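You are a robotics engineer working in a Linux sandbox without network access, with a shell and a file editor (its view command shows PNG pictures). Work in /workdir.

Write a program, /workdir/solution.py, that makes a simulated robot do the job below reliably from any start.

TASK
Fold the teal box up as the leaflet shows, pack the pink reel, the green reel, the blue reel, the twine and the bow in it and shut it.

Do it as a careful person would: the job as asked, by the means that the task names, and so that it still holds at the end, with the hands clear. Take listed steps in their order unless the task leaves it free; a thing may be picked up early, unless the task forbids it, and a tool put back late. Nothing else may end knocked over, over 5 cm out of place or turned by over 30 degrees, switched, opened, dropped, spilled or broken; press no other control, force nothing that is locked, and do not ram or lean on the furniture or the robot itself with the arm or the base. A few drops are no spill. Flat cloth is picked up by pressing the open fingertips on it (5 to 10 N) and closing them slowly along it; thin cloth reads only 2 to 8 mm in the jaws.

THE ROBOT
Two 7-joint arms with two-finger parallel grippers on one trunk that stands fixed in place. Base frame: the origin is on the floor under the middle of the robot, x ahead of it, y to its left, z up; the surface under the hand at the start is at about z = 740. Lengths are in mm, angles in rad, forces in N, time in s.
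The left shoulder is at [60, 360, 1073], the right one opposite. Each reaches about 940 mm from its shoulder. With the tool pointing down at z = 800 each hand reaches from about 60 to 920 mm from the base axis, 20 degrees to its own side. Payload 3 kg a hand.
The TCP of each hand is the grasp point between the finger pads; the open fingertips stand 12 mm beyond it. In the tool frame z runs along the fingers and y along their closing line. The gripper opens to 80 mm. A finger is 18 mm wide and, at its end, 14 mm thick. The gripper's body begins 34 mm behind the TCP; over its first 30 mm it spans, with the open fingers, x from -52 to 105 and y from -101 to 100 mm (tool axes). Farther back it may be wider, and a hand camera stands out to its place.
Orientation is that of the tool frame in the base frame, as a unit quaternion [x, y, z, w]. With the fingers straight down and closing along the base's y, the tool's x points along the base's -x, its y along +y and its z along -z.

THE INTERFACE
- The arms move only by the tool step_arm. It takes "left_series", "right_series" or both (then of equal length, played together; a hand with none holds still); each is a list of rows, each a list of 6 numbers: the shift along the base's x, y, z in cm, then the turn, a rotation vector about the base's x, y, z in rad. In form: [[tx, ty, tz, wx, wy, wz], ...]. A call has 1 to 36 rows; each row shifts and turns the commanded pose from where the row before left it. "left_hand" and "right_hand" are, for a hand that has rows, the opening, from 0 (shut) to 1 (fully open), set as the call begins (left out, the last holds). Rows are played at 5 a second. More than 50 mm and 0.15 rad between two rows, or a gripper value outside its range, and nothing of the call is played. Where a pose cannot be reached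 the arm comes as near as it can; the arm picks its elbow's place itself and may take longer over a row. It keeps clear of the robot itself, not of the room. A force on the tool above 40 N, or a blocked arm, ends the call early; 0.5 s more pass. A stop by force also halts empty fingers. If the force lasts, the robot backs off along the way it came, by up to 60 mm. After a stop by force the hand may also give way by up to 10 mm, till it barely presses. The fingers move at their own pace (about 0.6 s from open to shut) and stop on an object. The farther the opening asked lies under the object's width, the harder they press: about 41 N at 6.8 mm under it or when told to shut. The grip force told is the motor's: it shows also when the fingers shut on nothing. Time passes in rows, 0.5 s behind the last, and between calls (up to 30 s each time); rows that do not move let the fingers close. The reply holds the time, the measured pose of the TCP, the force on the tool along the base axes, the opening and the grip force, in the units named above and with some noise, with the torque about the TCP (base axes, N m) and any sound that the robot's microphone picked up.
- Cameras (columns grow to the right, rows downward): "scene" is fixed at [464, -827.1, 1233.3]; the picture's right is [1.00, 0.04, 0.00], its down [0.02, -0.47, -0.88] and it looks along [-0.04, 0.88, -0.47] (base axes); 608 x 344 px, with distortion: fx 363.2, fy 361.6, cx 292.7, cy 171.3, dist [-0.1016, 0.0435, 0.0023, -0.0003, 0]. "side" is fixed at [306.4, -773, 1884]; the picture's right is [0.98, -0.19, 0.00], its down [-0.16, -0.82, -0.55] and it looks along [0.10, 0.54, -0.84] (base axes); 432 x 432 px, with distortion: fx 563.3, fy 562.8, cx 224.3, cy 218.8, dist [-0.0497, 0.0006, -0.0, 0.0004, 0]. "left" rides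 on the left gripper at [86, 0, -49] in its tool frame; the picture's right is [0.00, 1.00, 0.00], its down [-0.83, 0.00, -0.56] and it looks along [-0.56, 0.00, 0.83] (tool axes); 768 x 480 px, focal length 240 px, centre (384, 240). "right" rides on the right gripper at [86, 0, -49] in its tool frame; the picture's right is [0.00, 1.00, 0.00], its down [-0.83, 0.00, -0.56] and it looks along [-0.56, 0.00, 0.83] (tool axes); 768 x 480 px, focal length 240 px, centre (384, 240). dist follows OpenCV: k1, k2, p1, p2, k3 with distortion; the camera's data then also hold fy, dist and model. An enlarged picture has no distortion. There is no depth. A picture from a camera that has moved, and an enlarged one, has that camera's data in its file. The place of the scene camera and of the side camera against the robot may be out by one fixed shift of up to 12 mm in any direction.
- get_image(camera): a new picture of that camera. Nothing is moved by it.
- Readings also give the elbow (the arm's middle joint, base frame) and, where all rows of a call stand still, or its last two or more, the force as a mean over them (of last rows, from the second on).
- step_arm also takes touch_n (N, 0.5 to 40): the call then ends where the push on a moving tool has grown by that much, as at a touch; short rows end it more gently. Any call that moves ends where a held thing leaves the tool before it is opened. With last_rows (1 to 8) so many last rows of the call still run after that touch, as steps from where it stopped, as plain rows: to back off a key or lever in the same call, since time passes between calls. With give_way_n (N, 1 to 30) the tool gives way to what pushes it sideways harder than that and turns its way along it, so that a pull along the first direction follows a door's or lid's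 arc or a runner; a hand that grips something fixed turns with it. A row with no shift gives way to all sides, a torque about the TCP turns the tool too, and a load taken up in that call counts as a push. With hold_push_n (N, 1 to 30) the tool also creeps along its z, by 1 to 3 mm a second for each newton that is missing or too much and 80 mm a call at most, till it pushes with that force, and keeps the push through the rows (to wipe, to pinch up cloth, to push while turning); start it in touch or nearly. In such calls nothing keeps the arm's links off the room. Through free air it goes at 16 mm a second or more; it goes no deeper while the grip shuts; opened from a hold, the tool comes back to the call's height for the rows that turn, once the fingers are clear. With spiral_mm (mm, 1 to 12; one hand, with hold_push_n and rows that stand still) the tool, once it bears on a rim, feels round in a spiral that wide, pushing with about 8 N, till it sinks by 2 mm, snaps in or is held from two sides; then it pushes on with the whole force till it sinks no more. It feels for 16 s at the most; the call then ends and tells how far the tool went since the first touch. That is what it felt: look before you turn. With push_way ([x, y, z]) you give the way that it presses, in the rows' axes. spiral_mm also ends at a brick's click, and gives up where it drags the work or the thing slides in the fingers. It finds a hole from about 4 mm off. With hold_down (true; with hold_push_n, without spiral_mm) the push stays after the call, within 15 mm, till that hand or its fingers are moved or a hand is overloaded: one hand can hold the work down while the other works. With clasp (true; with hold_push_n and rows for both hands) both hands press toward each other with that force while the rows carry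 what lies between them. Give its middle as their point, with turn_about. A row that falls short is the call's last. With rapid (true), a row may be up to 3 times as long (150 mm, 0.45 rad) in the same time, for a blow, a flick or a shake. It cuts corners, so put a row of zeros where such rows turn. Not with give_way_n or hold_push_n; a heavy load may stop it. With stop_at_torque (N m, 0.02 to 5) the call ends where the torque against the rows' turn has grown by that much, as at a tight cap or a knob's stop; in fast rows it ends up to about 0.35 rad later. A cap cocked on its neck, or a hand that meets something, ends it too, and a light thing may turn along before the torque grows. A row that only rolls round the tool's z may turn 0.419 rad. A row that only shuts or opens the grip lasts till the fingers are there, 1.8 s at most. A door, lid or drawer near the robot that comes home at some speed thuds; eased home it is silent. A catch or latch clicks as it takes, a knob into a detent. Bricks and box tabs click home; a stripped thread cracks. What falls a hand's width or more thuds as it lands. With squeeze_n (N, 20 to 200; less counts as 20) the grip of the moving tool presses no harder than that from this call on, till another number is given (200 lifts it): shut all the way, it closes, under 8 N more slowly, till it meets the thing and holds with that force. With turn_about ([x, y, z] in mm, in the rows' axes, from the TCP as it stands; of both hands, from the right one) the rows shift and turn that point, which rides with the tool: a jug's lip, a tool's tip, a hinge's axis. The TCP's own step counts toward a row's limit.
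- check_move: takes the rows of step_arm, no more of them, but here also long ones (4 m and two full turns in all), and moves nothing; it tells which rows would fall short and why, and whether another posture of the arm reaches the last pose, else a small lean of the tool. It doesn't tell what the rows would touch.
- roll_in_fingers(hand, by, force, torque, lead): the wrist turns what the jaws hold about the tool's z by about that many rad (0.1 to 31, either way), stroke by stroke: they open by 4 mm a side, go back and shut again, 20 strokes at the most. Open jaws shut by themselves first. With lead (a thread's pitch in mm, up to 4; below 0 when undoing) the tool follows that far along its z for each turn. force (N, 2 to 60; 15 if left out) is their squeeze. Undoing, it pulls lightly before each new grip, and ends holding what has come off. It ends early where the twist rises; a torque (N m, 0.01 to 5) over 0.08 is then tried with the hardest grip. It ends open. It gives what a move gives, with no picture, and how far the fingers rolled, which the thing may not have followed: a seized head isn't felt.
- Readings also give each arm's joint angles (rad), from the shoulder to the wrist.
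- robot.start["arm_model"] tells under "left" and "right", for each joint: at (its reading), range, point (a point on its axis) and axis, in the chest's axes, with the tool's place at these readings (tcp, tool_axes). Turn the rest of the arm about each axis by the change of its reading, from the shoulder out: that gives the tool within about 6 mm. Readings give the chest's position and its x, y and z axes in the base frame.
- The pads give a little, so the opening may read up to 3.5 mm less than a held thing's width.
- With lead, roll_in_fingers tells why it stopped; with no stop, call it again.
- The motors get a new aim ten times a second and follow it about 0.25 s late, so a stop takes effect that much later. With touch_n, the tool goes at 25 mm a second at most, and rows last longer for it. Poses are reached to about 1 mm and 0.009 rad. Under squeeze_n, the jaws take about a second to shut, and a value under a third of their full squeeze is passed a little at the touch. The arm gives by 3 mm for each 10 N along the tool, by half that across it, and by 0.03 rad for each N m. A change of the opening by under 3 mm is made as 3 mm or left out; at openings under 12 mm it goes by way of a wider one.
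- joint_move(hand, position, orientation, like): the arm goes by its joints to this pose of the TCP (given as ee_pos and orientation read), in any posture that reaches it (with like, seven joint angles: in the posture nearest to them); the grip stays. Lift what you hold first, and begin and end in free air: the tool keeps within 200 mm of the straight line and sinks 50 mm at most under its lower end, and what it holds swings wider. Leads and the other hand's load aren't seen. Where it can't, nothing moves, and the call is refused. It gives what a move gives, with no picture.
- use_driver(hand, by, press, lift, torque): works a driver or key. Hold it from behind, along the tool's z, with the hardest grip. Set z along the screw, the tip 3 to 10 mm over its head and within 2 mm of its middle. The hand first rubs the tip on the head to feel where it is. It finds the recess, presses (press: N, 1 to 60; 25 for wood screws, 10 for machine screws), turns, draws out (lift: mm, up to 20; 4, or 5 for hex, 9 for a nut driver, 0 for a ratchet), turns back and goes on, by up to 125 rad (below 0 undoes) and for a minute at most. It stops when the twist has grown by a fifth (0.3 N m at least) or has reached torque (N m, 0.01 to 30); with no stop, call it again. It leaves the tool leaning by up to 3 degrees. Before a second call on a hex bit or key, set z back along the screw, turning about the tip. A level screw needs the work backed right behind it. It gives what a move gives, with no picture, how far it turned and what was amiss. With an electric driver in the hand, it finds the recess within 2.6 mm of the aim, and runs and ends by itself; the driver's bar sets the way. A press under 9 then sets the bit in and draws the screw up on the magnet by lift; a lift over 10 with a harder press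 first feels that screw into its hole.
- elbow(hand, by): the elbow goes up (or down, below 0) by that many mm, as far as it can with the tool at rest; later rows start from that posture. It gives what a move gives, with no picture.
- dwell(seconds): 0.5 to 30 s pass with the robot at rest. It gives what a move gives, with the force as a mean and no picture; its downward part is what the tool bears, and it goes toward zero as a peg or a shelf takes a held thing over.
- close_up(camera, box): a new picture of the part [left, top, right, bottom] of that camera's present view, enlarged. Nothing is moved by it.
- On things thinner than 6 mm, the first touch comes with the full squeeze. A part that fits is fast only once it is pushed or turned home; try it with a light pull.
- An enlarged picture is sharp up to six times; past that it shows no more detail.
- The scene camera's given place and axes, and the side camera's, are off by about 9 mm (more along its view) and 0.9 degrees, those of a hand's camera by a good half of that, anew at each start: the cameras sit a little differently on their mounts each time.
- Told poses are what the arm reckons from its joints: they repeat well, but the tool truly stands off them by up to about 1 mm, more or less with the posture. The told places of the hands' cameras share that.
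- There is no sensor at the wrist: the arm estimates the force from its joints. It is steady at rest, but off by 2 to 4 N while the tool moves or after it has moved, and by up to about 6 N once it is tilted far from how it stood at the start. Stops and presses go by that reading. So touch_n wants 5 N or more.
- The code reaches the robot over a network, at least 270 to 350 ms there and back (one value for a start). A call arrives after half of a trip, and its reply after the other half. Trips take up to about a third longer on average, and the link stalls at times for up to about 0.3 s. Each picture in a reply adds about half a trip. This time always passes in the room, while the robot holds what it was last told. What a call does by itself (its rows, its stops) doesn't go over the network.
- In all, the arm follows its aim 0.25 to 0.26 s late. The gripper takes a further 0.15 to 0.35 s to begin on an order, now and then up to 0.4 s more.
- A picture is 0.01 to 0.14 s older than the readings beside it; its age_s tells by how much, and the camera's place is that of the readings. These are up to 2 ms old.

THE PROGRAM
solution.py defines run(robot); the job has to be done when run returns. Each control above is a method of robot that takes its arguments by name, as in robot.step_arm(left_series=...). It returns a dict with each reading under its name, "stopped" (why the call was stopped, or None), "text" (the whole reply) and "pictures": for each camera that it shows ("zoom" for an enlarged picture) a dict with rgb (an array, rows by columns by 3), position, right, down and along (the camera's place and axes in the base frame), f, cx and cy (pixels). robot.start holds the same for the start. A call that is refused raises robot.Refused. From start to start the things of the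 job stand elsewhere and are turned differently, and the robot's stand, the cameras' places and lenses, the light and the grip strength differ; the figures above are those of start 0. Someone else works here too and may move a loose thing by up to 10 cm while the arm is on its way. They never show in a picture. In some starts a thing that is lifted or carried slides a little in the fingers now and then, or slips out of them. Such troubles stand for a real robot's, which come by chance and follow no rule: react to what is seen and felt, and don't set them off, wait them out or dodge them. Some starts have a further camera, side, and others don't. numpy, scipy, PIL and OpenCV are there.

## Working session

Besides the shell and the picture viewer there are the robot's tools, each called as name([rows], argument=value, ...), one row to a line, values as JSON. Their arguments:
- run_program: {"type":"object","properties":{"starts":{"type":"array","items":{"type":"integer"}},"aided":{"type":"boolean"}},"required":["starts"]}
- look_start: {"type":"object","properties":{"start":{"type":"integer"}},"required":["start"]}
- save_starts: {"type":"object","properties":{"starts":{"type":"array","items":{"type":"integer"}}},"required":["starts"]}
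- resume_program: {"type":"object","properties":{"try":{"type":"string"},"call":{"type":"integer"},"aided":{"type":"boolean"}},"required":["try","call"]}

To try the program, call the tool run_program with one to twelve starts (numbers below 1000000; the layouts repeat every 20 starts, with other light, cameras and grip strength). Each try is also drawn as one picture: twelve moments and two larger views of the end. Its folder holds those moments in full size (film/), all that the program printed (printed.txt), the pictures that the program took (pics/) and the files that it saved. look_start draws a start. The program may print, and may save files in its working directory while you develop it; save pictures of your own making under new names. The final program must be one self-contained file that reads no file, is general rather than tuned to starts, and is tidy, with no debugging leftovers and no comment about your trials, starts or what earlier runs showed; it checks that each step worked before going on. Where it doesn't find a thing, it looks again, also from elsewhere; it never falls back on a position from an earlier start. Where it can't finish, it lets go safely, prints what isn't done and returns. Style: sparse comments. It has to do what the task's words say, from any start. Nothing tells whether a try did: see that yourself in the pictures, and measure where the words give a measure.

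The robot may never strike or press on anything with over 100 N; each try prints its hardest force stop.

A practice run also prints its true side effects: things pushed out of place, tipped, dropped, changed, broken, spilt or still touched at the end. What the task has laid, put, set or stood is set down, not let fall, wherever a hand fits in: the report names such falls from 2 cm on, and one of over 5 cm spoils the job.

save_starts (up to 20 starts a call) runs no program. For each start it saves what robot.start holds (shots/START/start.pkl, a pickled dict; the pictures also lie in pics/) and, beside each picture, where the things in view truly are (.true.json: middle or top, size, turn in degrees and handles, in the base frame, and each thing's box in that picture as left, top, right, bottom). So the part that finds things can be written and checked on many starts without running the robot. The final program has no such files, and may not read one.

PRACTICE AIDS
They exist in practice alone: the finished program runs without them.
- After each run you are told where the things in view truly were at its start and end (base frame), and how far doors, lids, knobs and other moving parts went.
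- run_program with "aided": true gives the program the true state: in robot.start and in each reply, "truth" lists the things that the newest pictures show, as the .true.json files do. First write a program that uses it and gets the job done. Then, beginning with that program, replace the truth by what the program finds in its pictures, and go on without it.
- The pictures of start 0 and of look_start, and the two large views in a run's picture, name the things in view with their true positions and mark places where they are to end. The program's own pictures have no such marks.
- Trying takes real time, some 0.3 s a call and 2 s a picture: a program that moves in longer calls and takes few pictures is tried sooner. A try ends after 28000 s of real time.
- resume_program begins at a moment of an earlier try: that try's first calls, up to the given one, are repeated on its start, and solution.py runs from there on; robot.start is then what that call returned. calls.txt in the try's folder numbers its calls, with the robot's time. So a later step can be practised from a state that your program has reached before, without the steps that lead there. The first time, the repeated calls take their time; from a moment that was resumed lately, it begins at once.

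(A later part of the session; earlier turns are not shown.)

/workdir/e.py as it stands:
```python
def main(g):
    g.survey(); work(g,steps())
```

```bash
cd /workdir; ls; wc -l *.py; cat mk.sh
```

```text
bench.py
clr.py
core.py
dev.py
e.py
job.py
kin.py
lk.py
main.py
mk.sh
mont.py
off.py
old
pack.py
pics
rect.py
room.py
rooms.pkl
runs
shots
solution.py
start0
steps.py
t1.py
t2.py
t3.py
t4.py
t4b.py
t5.py
t6.py
top.py
vis.py
    31 bench.py
    19 clr.py
   207 core.py
    54 dev.py
     2 e.py
   144 job.py
    97 kin.py
     6 lk.py
    33 main.py
    23 mont.py
    51 off.py
     0 pack.py
    12 rect.py
   126 room.py
  1170 solution.py
   257 steps.py
    13 t1.py
     9 t2.py
     9 t3.py
    29 t4.py
    21 t4b.py
    24 t5.py
    24 t6.py
    24 top.py
   283 vis.py
  2668 total
#!/bin/bash
cat core.py kin.py vis.py room.py job.py steps.py pack.py main.py dev.py e.py > solution.py; python3 -c "import solution" ; rm -f log.txt
```

```bash
cd /workdir; cat core.py kin.py
```

```text
from collections import namedtuple

import cv2
import numpy as np
from scipy.spatial.transform import Rotation as Rot

L, R = 'left', 'right'
SIDE = {L: 1, R: -1}
TABLE = 740.0
UP = np.array([0.0, 0.0, 1.0])


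def vec(*v):
    return np.array(v, float)


def unit(v):
    v = np.asarray(v, float)
    return v / np.linalg.norm(v)


def turn(axis, deg):
    return Rot.from_rotvec(unit(axis) * np.radians(deg)).as_matrix()


def sind(a):
    return np.sin(np.radians(a))


def cosd(a):
    return np.cos(np.radians(a))


def down(azimuth, lean=0.0, toward=0.0):
    """Fingers down, the camera on the side `azimuth`, the wrist leaning toward the side `toward`."""
    x = vec(cosd(azimuth), sind(azimuth), 0)
    upright = np.c_[x, np.cross(-UP, x), -UP]
    return turn((-sind(toward), cosd(toward), 0), lean) @ upright


class Trouble(Exception):
    pass


class Rig:
    """Both arms, commanded in a work frame that lies on the table."""

    def __init__(self, robot):
        self.robot = robot
        self.last = robot.start
        self.origin, self.axes = vec(0, 0, TABLE), np.eye(3)
        self.aim = {h: self.measured(h) for h in (L, R)}
        self.arms = {h: Arm(robot.start, h) for h in (L, R)}

    def set_frame(self, x, y, yaw):
        self.origin, self.axes = vec(x, y, TABLE), turn(UP, yaw)

    def measured(self, hand):
        return (np.array(self.last[hand + '_ee_pos'], float),
                Rot.from_quat(self.last[hand + '_orientation']).as_matrix())

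    def pos(self, hand):
        return self.axes.T @ (self.measured(hand)[0] - self.origin)

    def aim_pos(self, hand):
        return self.axes.T @ (self.aim[hand][0] - self.origin)

    def aim_rot(self, hand):
        return self.axes.T @ self.aim[hand][1]

    def force(self, hand):
        return self.axes.T @ np.array(self.last[hand + '_force'], float)

    def width(self, hand):
        return self.last[hand + '_grip_width']

    def joints(self, hand):
        return np.array(self.last[hand + '_joint angles'], float)

    def outward(self, hand):
        """The level direction from the arm's shoulder to its hand."""
        shoulder = vec(60, 360 if hand == L else -360, 0)
        return self.axes.T @ unit((self.measured(hand)[0] - shoulder) * (1, 1, 0))

    def rows(self, hand, way):
        """Poses, one a row, through way points (position, rotation or None, mm a row)."""
        p0, r0 = self.aim[hand]
        poses = []
        for point in way:
            p, r, step = (*point, 40.0)[:3]
            p1 = self.origin + self.axes @ np.asarray(p, float)
            r1 = r0 if r is None else self.axes @ r
            rv = Rot.from_matrix(r1 @ r0.T).as_rotvec()
            n = int(max(1, np.ceil(np.linalg.norm(p1 - p0) / step), np.ceil(np.linalg.norm(rv) / 0.13)))
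            poses += [(p0 + (p1 - p0) * k / n, Rot.from_rotvec(rv * k / n).as_matrix() @ r0)
                      for k in range(1, n + 1)]
            p0, r0 = p1, r1
        return poses

    def clearance(self, plan):
        """The least gap between the two arms along the poses {hand: poses}."""
        paths = {h: [self.joints(h)] + self.arms[h].follow(self.joints(h), plan.get(h, [])) for h in (L, R)}
        bodies = {h: [self.arms[h].spheres(q) for q in paths[h]] for h in (L, R)}
        count = max(map(len, bodies.values()))
        gaps = [gap_between(*[b[min(i, len(b) - 1)] for b in bodies.values()]) for i in range(count)]
        return gaps[0], min(gaps)

    def move(self, ways, grip=None, rest=0, **options):
        """Plays the ways {hand: way points}; gives why the move was stopped, or None."""
        plan = {h: self.rows(h, way) for h, way in ways.items()}
        n = max(len(p) for p in plan.values()) + rest
        plan = {h: p + p[-1:] * (n - len(p)) for h, p in plan.items()}
        now, least = self.clearance(plan)
        if least < min(now - 2, 0):
            raise Trouble('the arms would run into each other')
        for i in range(0, n, 36):
            args = dict(options)
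            for h, poses in plan.items():
                series = []
                for p, r in poses[i:i + 36]:
                    p0, r0 = self.aim[h]
                    series.append(np.r_[(p - p0) / 10, Rot.from_matrix(r @ r0.T).as_rotvec()].tolist())
                    self.aim[h] = (p, r)
                args[h + '_series'] = series
                if grip and h in grip:
                    args[h + '_hand'] = float(np.clip(grip[h] / 80, 0, 1))
            self.last = self.robot.step_arm(**args)
            why = self.last['stopped'] or ('out of reach' if 'out of reach' in self.last['text'] else None)
            if why:
                for h in plan:
                    self.aim[h] = self.measured(h)
                if 'passed its limit' in why:
                    raise Trouble('a hand met more force than it should')
                return why
        return None

    def go(self, hand, *way, grip=None, **options):
        return self.move({hand: way}, None if grip is None else {hand: grip}, **options)

    def sync(self, hand):
        self.aim[hand] = self.measured(hand)

    def travel(self, ways, grip=None):
        """A move through free air that has to arrive."""
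        for _ in range(2):
            why = self.move(ways, grip, rest=1)
            late = [h for h in ways if np.linalg.norm(self.measured(h)[0] - self.aim[h][0]) > 2.5]
            if not why and not late:
                return
            if why and 'force' in why:
                break
            for h in late:
                self.sync(h)
            ways = {h: way[-1:] for h, way in ways.items()}
        raise Trouble('an arm did not get where it was sent')

    def swing_elbow(self, hand, swivel=35.0):
        """Swings the elbow outward, which keeps the forearm off the other arm."""
        arm = self.arms[hand]
        for _ in range(4):
            q = self.joints(hand)
            now = arm.swivel(q)
            like = arm.swing(q, now + np.clip(swivel - now, -20, 20))
            if abs(swivel - now) < 7 or abs(arm.swivel(like) - now) < 4:
                return
            pos, rot = self.measured(hand)
            try:
                self.last = self.robot.joint_move(hand=hand, position=pos.tolist(), like=like.tolist(),
                                                  orientation=Rot.from_matrix(rot).as_quat().tolist())
            except self.robot.Refused:
                return
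            self.sync(hand)

    def hover(self, hand, p, rot, grip, height):
        """Goes over the place at a safe height."""
        self.swing_elbow(hand)
        self.travel({hand: [(vec(p[0], p[1], height), rot)]}, {hand: grip})
        self.swing_elbow(hand)

    def sink(self, hand, p, rot):
        above = vec(p[0], p[1], self.aim_pos(hand)[2])
        self.travel({hand: [(above, rot), (p + 30 * UP, rot, 25), (p + 6 * UP, rot, 12), (p, rot, 3)]})

    def rise(self, *hands, to=130.0, grip=None):
        """Takes the hands straight up, out of any contact."""
        ways = {}
        for h in hands:
            p = self.aim_pos(h)
            ways[h] = [(p + 24 * UP, None, 8), (vec(p[0], p[1], max(to, p[2] + 40)), None)]
        self.move(ways, grip, rest=2)
        for h in hands:
            self.sync(h)

    def touch(self, hand, way, reach, step=0.7, force=6.0):
        """Feels along `way`; gives the TCP's place at the touch, or None."""
        why = self.go(hand, (self.aim_pos(hand) + unit(way) * reach, None, step), touch_n=force)
        return self.pos(hand) if why and 'force' in why else None

    def press(self, hand, bias=(0, 0), reach=14.0, force=24.0):
        """Comes down on the work and keeps pressing it to the table."""
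        p = self.touch(hand, -UP, reach, step=1.0)
        if p is None:
            raise Trouble('nothing was felt under the holding hand')
        shift = vec(*bias, 0) - 0.1 * force * self.outward(hand)
        self.go(hand, (p + shift, None, np.linalg.norm(shift) / 9.5), rest=2,
                hold_push_n=force, hold_down=True, push_way=[0, 0, -1])
        return p


FOREARM = [(330, 0, 58), (270, 0, 58), (215, 0, 56), (170, 40, 45), (120, 70, 38), (60, 82, 42), (0, 80, 50)]
HAND = ([(0, 0, -245, 46), (0, 0, -165, 46), (0, 0, -125, 46), (0, 65, -125, 32), (0, -65, -125, 32), (86, 0, -49, 22),
         (55, 0, -80, 15), (-34, 0, -82, 22), (0, 0, -5, 20)]
        + [(0, y, z, 30) for y in (-72, -36, 0, 36, 72) for z in (-62, -92)])


class Arm:
    """An arm's kinematics and its outline as spheres, in the base frame."""

    def __init__(self, start, hand):
        model, chest = start['arm_model'][hand], np.array(start['chest position'])
        self.zero, self.limits = np.array(model['at']), np.array(model['range'])
        self.points, self.axes = np.array(model['point']) + chest, np.array([unit(a) for a in model['axis']])
        self.tcp, self.tool = np.array(model['tcp']) + chest, np.array(model['tool_axes']).T
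        self.inward = 1 if hand == R else -1

    def chain(self, q):
        """The joints' points and axes and the tool's place and axes."""
        rot, shift, points, axes = np.eye(3), np.zeros(3), [], []
        steps = Rot.from_rotvec(self.axes * (q - self.zero)[:, None]).as_matrix()
        for point, axis, step in zip(self.points, self.axes, steps):
            points.append(rot @ point + shift)
            axes.append(rot @ axis)
            rot = rot @ step
            shift = points[-1] - rot @ point
        return np.array(points), np.array(axes), rot @ self.tcp + shift, rot @ self.tool

    def jacobian(self, q):
        points, axes, tcp, tool = self.chain(q)
        return np.c_[np.cross(axes, tcp - points), 300 * axes].T, tcp, tool

    def solve(self, pos, rot, q):
        """The joint angles nearest to q for this pose, or None."""
        for _ in range(40):
            jac, tcp, tool = self.jacobian(q)
            miss = np.r_[pos - tcp, 300 * Rot.from_matrix(rot @ tool.T).as_rotvec()]
            if np.linalg.norm(miss) < 0.5:
                return q
            step = jac.T @ np.linalg.solve(jac @ jac.T + 100 * np.eye(6), miss)
            q = np.clip(q + step / max(1, np.abs(step).max() / 0.4), *self.limits.T)
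        return None

    def follow(self, q, poses):
        """The joint angles along the poses, as far as they can be reached."""
        path = []
        for pos, rot in poses:
            q = self.solve(pos, rot, q)
            if q is None:
                break
            path.append(q)
        return path

    def swivel(self, q):
        """How many degrees the elbow is swung outward about the line from shoulder to wrist."""
        points = self.chain(q)[0]
        line, elbow = unit(points[5] - points[1]), points[3] - points[1]
        left = unit(np.cross(UP, line))
        return np.degrees(np.arctan2(-self.inward * elbow @ left, elbow @ np.cross(line, left)))

    def swing(self, q, swivel):
        """The posture with the same tool pose whose swivel comes nearest to the one given."""
        _, pos, rot = self.jacobian(q)
        for _ in range(60):
            now = self.swivel(q)
            if abs(swivel - now) < 1:
                break
            idle = np.linalg.svd(self.jacobian(q)[0])[2][-1]
            rate = (self.swivel(q + 0.01 * idle) - now) / 0.01
            ahead = self.solve(pos, rot, q + idle * np.clip((swivel - now) / rate, -0.1, 0.1))
            if ahead is None or self.room(ahead) < min(0.08, self.room(q)):
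                break
            q = ahead
        return q

    def room(self, q):
        return min((q - self.limits[:, 0]).min(), (self.limits[:, 1] - q).min())

    def spheres(self, q):
        points, axes, tcp, tool = self.chain(q)
        elbow, wrist, side = points[3], points[5], axes[5] * self.inward
        fore = axes[4] * np.sign(axes[4] @ (elbow - wrist))
        head = tcp - 207 * tool[:, 2]
        body = [(elbow, 75)] + [(wrist + t * fore + s * side, r) for t, s, r in FOREARM]
        body += [(wrist + (head - wrist) * k + 5 * side, 50) for k in (0, 0.5, 1)]
        body += [(tcp + tool @ vec(*p), r) for *p, r in HAND]
        return np.array([p for p, _ in body]), np.array([r for _, r in body], float)


def finger_spheres(pos, rot, gap):
    spots = [(0, s * (gap / 2 + y), z, r) for s in (1, -1) for y, z, r in ((6, 3, 16), (12, -12, 19), (16, -27, 22))]
    return np.array([pos + rot @ vec(*p) for *p, _ in spots]), np.array([r for *_, r in spots], float)


def gap_between(a, b):
    return (np.linalg.norm(a[0][:, None] - b[0], axis=2) - a[1][:, None] - b[1]).min()
```

```bash
cd /workdir; cat vis.py
```

```text
CARD = 3.0
ANGLES = ['front', 'top', 'inner', 'back', 'lid', 'flap'] + [
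    (kind, s) for s in (1, -1) for kind in ('side', 'front ear', 'back ear', 'wing')]


def mirrored(half):
    return half + [(-x, y) for x, y in half[::-1]]


def blank():
    """Each panel's parent, a point of its crease, the way it points and its outline, all lying flat."""
    wing = [(82.6 + 38 * sind(a), 179.7 - 43 * cosd(a)) for a in range(0, 91, 15)] + [(120.6, 260.3), (82.6, 274.8)]
    panels = {
        'base': (None, (0, 0), (0, 1), mirrored([(86.5, -81.5), (86.5, 81.5)])),
        'front': ('base', (0, -81.5), (0, -1), mirrored([(88, -81.5), (88, -128.5)])),
        'top': ('front', (0, -128.5), (0, -1), mirrored([(86, -128.5), (86, -135.6)])),
        'inner': ('top', (0, -135.6), (0, -1),
                  mirrored([(83.7, -135.6), (80.7, -180.2), (64, -180.2), (62, -183.2), (34, -183.2), (32, -180.2)])),
        'back': ('base', (0, 81.5), (0, 1), mirrored([(85, 81.5), (85, 128.9)])),
        'lid': ('back', (0, 128.9), (0, 1), mirrored([(82.6, 128.9), (82.6, 282.5)])),
        'flap': ('lid', (0, 282.5), (0, 1), mirrored([(76.8, 282.5), (64.8, 320.4)]))}
    for s in (1, -1):
        for kind, parent, crease, out, outline in (
                ('side', 'base', (86.5, 0), (1, 0), [(86.5, -78), (133.4, -78), (133.4, 78), (86.5, 78)]),
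                ('front ear', ('side', s), (0, -78), (0, -1), [(90, -78), (90, -137.8), (122, -137.8), (131.5, -117.3), (131.5, -78)]),
                ('back ear', ('side', s), (0, 78), (0, 1), [(90, 78), (90, 132.6), (120, 132.6), (131.5, 114), (131.5, 78)]),
                ('wing', 'lid', (82.6, 0), (1, 0), wing)):
            panels[kind, s] = (parent, *[np.array(v, float) * (s, 1) for v in (crease, out, outline)])
    return panels


class Box:
    """The carton's place on the table and the angle of each crease."""

    PANELS = blank()

    def __init__(self, pose=(0, 0, 0), angles=None):
        self.pose = np.array(pose, float)
        self.angles = dict(angles or dict.fromkeys(ANGLES, 0.0))

    def frames(self):
        """For each panel the rotation and shift from the flat blank's plane to the base frame."""
        frames = {'base': (turn(UP, self.pose[2]), vec(*self.pose[:2], TABLE + CARD / 2))}
        for name, (parent, crease, out, _) in self.PANELS.items():
            if parent:
                rot, shift = frames[parent]
                bent, crease = rot @ turn((out[1], -out[0], 0), self.angles[name]), vec(*crease, 0)
                frames[name] = bent, shift + (rot - bent) @ crease
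        return frames

    def faces(self):
        """The outlines of both faces of each panel."""
        return [np.c_[self.PANELS[name][3], np.full(len(self.PANELS[name][3]), z)] @ rot.T + shift
                for name, (rot, shift) in self.frames().items() for z in (-CARD / 2, CARD / 2)]

    def placed(self, owner, points):
        """Points of the flat blank, each on the panel with that number, in the base frame."""
        rots, shifts = map(np.array, zip(*self.frames().values()))
        return np.einsum('nij,...nj->...ni', rots[owner], points) + shifts[owner]

    def hides(self, points, eye):
        """Which of the points lie behind a panel."""
        hidden = np.zeros(len(points), bool)
        for number, (rot, shift) in enumerate(self.frames().values()):
            p, e = (points - shift) @ rot, (eye - shift) @ rot
            behind = (p[:, 2] * e[2] < 0) & (abs(p[:, 2]) > 2)
            hidden |= behind & (panel_at(p + (e - p) * p[:, 2:] / np.where(behind, p[:, 2] - e[2], 1)[:, None]) == number)
        return hidden


def panel_map():
    numbers = np.full((600, 400), -1, np.int32)
    for number, (*_, outline) in enumerate(Box.PANELS.values()):
        cv2.fillPoly(numbers, [np.round(np.array(outline) + 200).astype(np.int32)], number)
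    return numbers


PANEL_MAP = panel_map()


def panel_at(points):
    """The number of the panel at these points of the flat blank, or -1."""
    x, y = np.round(points[:, :2] + 200).clip(0, (399, 599)).astype(int).T
    return PANEL_MAP[y, x]


def edge_points(spacing=5.0):
    """Points along all panel outlines: the panel's number, the point, the way along and the way out."""
    found = []
    for number, (*_, outline) in enumerate(Box.PANELS.values()):
        corners = np.c_[outline, np.zeros(len(outline))]
        ahead = np.roll(corners, -1, 0)
        sense = np.sign(np.cross(corners, ahead)[:, 2].sum())
        for a, b in zip(corners, ahead):
            count, along = int(round(np.linalg.norm(b - a) / spacing)) - 1, unit(b - a)
            found += [(number, a + (b - a) * (k + 1) / (count + 1), along, sense * np.cross(along, UP))
                      for k in range(count)]
    return [np.array(column) for column in zip(*found)]


EDGES = edge_points()


class View:
    """One picture of a hand camera. `mount` is the camera's offset from its told place, which all its views share."""

    def __init__(self, picture, mount, spheres):
        self.told = np.array(picture['position']), np.c_[picture['right'], picture['down'], picture['along']]
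        self.focal, self.middle = picture['f'], vec(picture['cx'], picture['cy']) - 0.5
        self.mount = mount
        self.rgb = cv2.GaussianBlur(picture['rgb'].astype(np.float32), (0, 0), 0.8)
        red, green, blue = cv2.split(self.rgb)
        self.red = red
        self.teal = (np.minimum(green, blue) - red) / (np.maximum(green, blue) + 4)
        self.open = self.not_behind(*spheres)

    def camera(self):
        place, axes = self.told
        return place + axes @ self.mount[:3], axes @ Rot.from_rotvec(np.radians(self.mount[3:])).as_matrix()

    def project(self, points):
        place, axes = self.camera()
        local = (points - place) @ axes
        return self.middle + self.focal * local[..., :2] / np.maximum(local[..., 2:], 10)

    def rays(self, pixels):
        local = np.concatenate([(pixels - self.middle) / self.focal, np.ones_like(pixels[..., :1])], -1)
        return local @ self.camera()[1].T

    def on_level(self, pixels, height):
        """Where the pixels' rays meet the level plane that high over the table."""
        place, rays = self.camera()[0], self.rays(np.asarray(pixels, float))
        return place + rays * (TABLE + height - place[2]) / np.minimum(rays[..., 2:], -0.05)

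    def not_behind(self, centres, radii):
        """The pixels that none of the robot's spheres covers."""
        rows, columns = self.red.shape
        rays = self.rays(np.stack(np.meshgrid(np.arange(1.5, columns, 4), np.arange(1.5, rows, 4)), -1))
        centres = centres - self.camera()[0]
        depth = rays / np.linalg.norm(rays, axis=-1, keepdims=True) @ centres.T
        covered = ((depth > 0) & ((centres ** 2).sum(1) - depth ** 2 < radii ** 2)).any(-1)
        covered[-25:] = True
        return cv2.resize((~covered).astype(np.uint8), (columns, rows), interpolation=cv2.INTER_NEAREST)

    def draw(self, outlines, shrink=1):
        mask = np.zeros(self.red[::shrink, ::shrink].shape, np.uint8)
        for outline in outlines:
            cv2.fillPoly(mask, [np.round(self.project(outline) * 16 / shrink).astype(np.int32)], 1, shift=4)
        return mask


def sample(image, pixels, border=cv2.BORDER_CONSTANT):
    pixels = pixels.astype(np.float32).reshape(len(pixels), -1, 2)
    return cv2.remap(image.astype(np.float32), pixels[..., 0], pixels[..., 1], cv2.INTER_LINEAR, borderMode=border)


def match_outline(view, box, reach):
    """Pairs the box's outline and its brown rims with teal edges within `reach` pixels. Gives the pairs and how many were tried."""
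    owner, points, along, out = EDGES
    eye = view.camera()[0]
    places = box.placed(owner, np.array([points + shift for shift in (0, along, out, UP)]))
    middle, ahead, outer, upper = view.project(places)
    normal = (ahead - middle)[:, ::-1] * (1, -1)
    normal /= np.linalg.norm(normal, axis=1, keepdims=True) + 1e-9
    inward = ((outer - middle) * normal).sum(1)
    normal *= np.sign(inward)[:, None]
    thick = CARD * ((upper - middle) * normal).sum(1)
    rim = (panel_at(points + 2 * out) < 0) & ((places[2] - places[0])[:, 2] > 0.45)
    face = CARD / 2 * np.sign(np.where(rim, ((eye - places[0]) * (places[3] - places[0])).sum(1), thick))[:, None]
    pixels, points = middle + (upper - middle) * face, points + face * UP

    def across(image, steps):
        return sample(image, pixels[:, None] + np.asarray(steps)[:, None] * normal[:, None])

    drawn = view.draw(box.faces())
    outline = (across(drawn, (2.5, 4, 6)).max(1) < 0.3) & (across(drawn, (-3, -5)).min(1) > 0.7)
    plain_rim = (outline | (abs(thick) > 2.2)) & (abs(inward) > 0.16) & ~box.hides(places[0], eye)
    tried = np.where(rim, plain_rim, outline) & (across(view.open, (-5, 0, 5)).min(1) > 0.9)
    steps = np.arange(-reach - 3, reach + 3.1, 0.5)
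    teal, red = across(view.teal, steps), across(view.red, steps)
    rise = red[:, 7:-5] - red[:, 5:-7]
    beyond = np.where(rim[:, None], np.minimum(teal[:, 9:-3], teal[:, 12:]), teal[:, 12:])
    edge = (teal[:, :-12] > TEAL) & (beyond < TEAL) & (across(view.open, steps[6:-6]) > 0.9)
    best = (edge * rise / (1 + (steps[6:-6] / reach) ** 2)).argmax(1).clip(1, rise.shape[1] - 2)
    before, peak, after = (rise[np.arange(len(best)), best + k] for k in (-1, 0, 1))
    offset = steps[best + 6] + 0.25 * np.clip((after - before) / np.maximum(2 * peak - before - after, 1e-3), -1, 1)
    found = tried & edge[np.arange(len(best)), best] & (peak > 3)
    return (owner[found], points[found], (pixels + offset[:, None] * normal)[found], normal[found]), tried.sum()


TEAL = 0.36
W = 0.25


class Fit(namedtuple('Fit', 'box good bad')):
    @property
    def score(self):
        return self.good - self.bad

    @property
    def sound(self):
        return self.good >= 20 and self.good > 1.5 * self.bad


def fit_box(views, box, slack, mounts=(), reaches=(12, 6, 3, 3), play=10.0):
    """Fits the pose, the angles in `slack` (name: spread) and the camera mounts to the views.
    Gives the box, and how many points of its outline the views confirm and how many they don't."""
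    names = list(slack)
    first = np.r_[box.pose, [box.angles[n] for n in names], np.zeros(6 * len(mounts))]
    spread = np.r_[play, play, 0.4 * play, list(slack.values()), [5, 5, 5, 0.6, 0.6, 0.6] * len(mounts)]

    def unpack(values):
        for mount, part in zip(mounts, values[3 + len(names):].reshape(-1, 6)):
            mount[:] = part
        return Box(values[:3], {**box.angles, **dict(zip(names, values[3:]))})

    def misses(values):
        now = unpack(values)
        return np.concatenate([((view.project(now.placed(owner, points)) - pixels) * normal).sum(1)
                               for view, ((owner, points, pixels, normal), _) in zip(views, pairs)])

    values = first.copy()
    for reach in reaches:
        pairs = [match_outline(view, unpack(values), reach) for view in views]
        miss = misses(values)
        slope = np.array([(misses(values + 0.01 * e) - miss) / 0.01 for e in np.eye(len(values))]).T
        step = np.zeros(len(values))
        for scale in (1, 0.5, 0.3, 0.2, 0.2):
            weighted = slope.T * W / (1 + ((miss + slope @ step) / (scale * reach)) ** 2)
            step = np.linalg.solve(weighted @ slope + np.diag(spread ** -2.0), (first - values) / spread ** 2 - weighted @ miss)
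        values += step
    good = (np.abs(misses(values)) < 1.8).sum()
    return Fit(unpack(values), good, sum(count for _, count in pairs) - good)


def search_box(view, angles):
    """Boxes with these angles that cover one of the large teal patches, the best of each quarter turn."""
    _, labels, stats, _ = cv2.connectedComponentsWithStats(((view.teal > TEAL) & (view.open > 0)).astype(np.uint8))
    shown, best = view.open[::4, ::4], {}

    def middle(mask):
        return view.on_level(4 * np.argwhere(mask).mean(0)[::-1], 0)[:2]

    for label in 1 + np.argsort(-stats[1:, cv2.CC_STAT_AREA])[:2]:
        patch = labels[::4, ::4] == label
        for yaw in range(0, 360, 6) if patch.sum() > 100 else ():
            box, quarter = Box((*middle(patch), yaw), angles), (yaw + 45) % 360 // 90
            for _ in range(4):
                drawn = (view.draw(box.faces(), 4) & shown) > 0
                overlap = (drawn & patch).sum() / (drawn | patch).sum()
                if overlap > best.get(quarter, (0.4,))[0]:
                    best[quarter] = overlap, Box(box.pose, angles)
                if drawn.any():
                    box.pose[:2] += middle(patch) - middle(drawn)
    return [box for _, box in best.values()]


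HUES = {'pink reel': (-21, 10), 'green reel': (133, 22), 'blue reel': (225, 12), 'twine': (31, 7), 'bow': (0, 9)}
THING_WIDTH, THING_HEIGHT = 44.0, 19.0


def find_thing(view, white, name, floor):
    """The middles of the patches in the view that have this thing's colour and size, if it stands on that height."""
    hue, saturation, _ = cv2.split(cv2.cvtColor(view.rgb / white, cv2.COLOR_RGB2HSV))
    middle, spread = HUES[name]
    mask = (abs((hue - middle + 180) % 360 - 180) < spread) & (saturation > 0.33) & (view.open > 0)
    mask = opened(~opened(~mask, 1), 2)
    ring = np.array([(cosd(a), sind(a), z) for a in range(0, 360, 15) for z in (-1, 1)]) * (THING_WIDTH, THING_WIDTH, THING_HEIGHT) / 2

    def extent(pixels):
        flat = view.on_level(pixels, floor + THING_HEIGHT / 2)[:, :2].astype(np.float32)
        centre, sides, _ = cv2.minAreaRect(flat)
        return vec(*centre, TABLE + floor + THING_HEIGHT / 2), np.sort(sides)

    found = []
    for contour in cv2.findContours(mask.astype(np.uint8), cv2.RETR_EXTERNAL, cv2.CHAIN_APPROX_NONE)[0]:
        centre, sides = extent(contour[:, 0])
        drawn, expected = extent(view.project(centre + ring))
        if (0.62 * expected < sides).all() and (sides < 1.25 * expected).all():
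            found.append((np.abs(sides - expected).sum(), 2 * centre - drawn))
    return [centre for _, centre in sorted(found, key=lambda item: item[0])]
```

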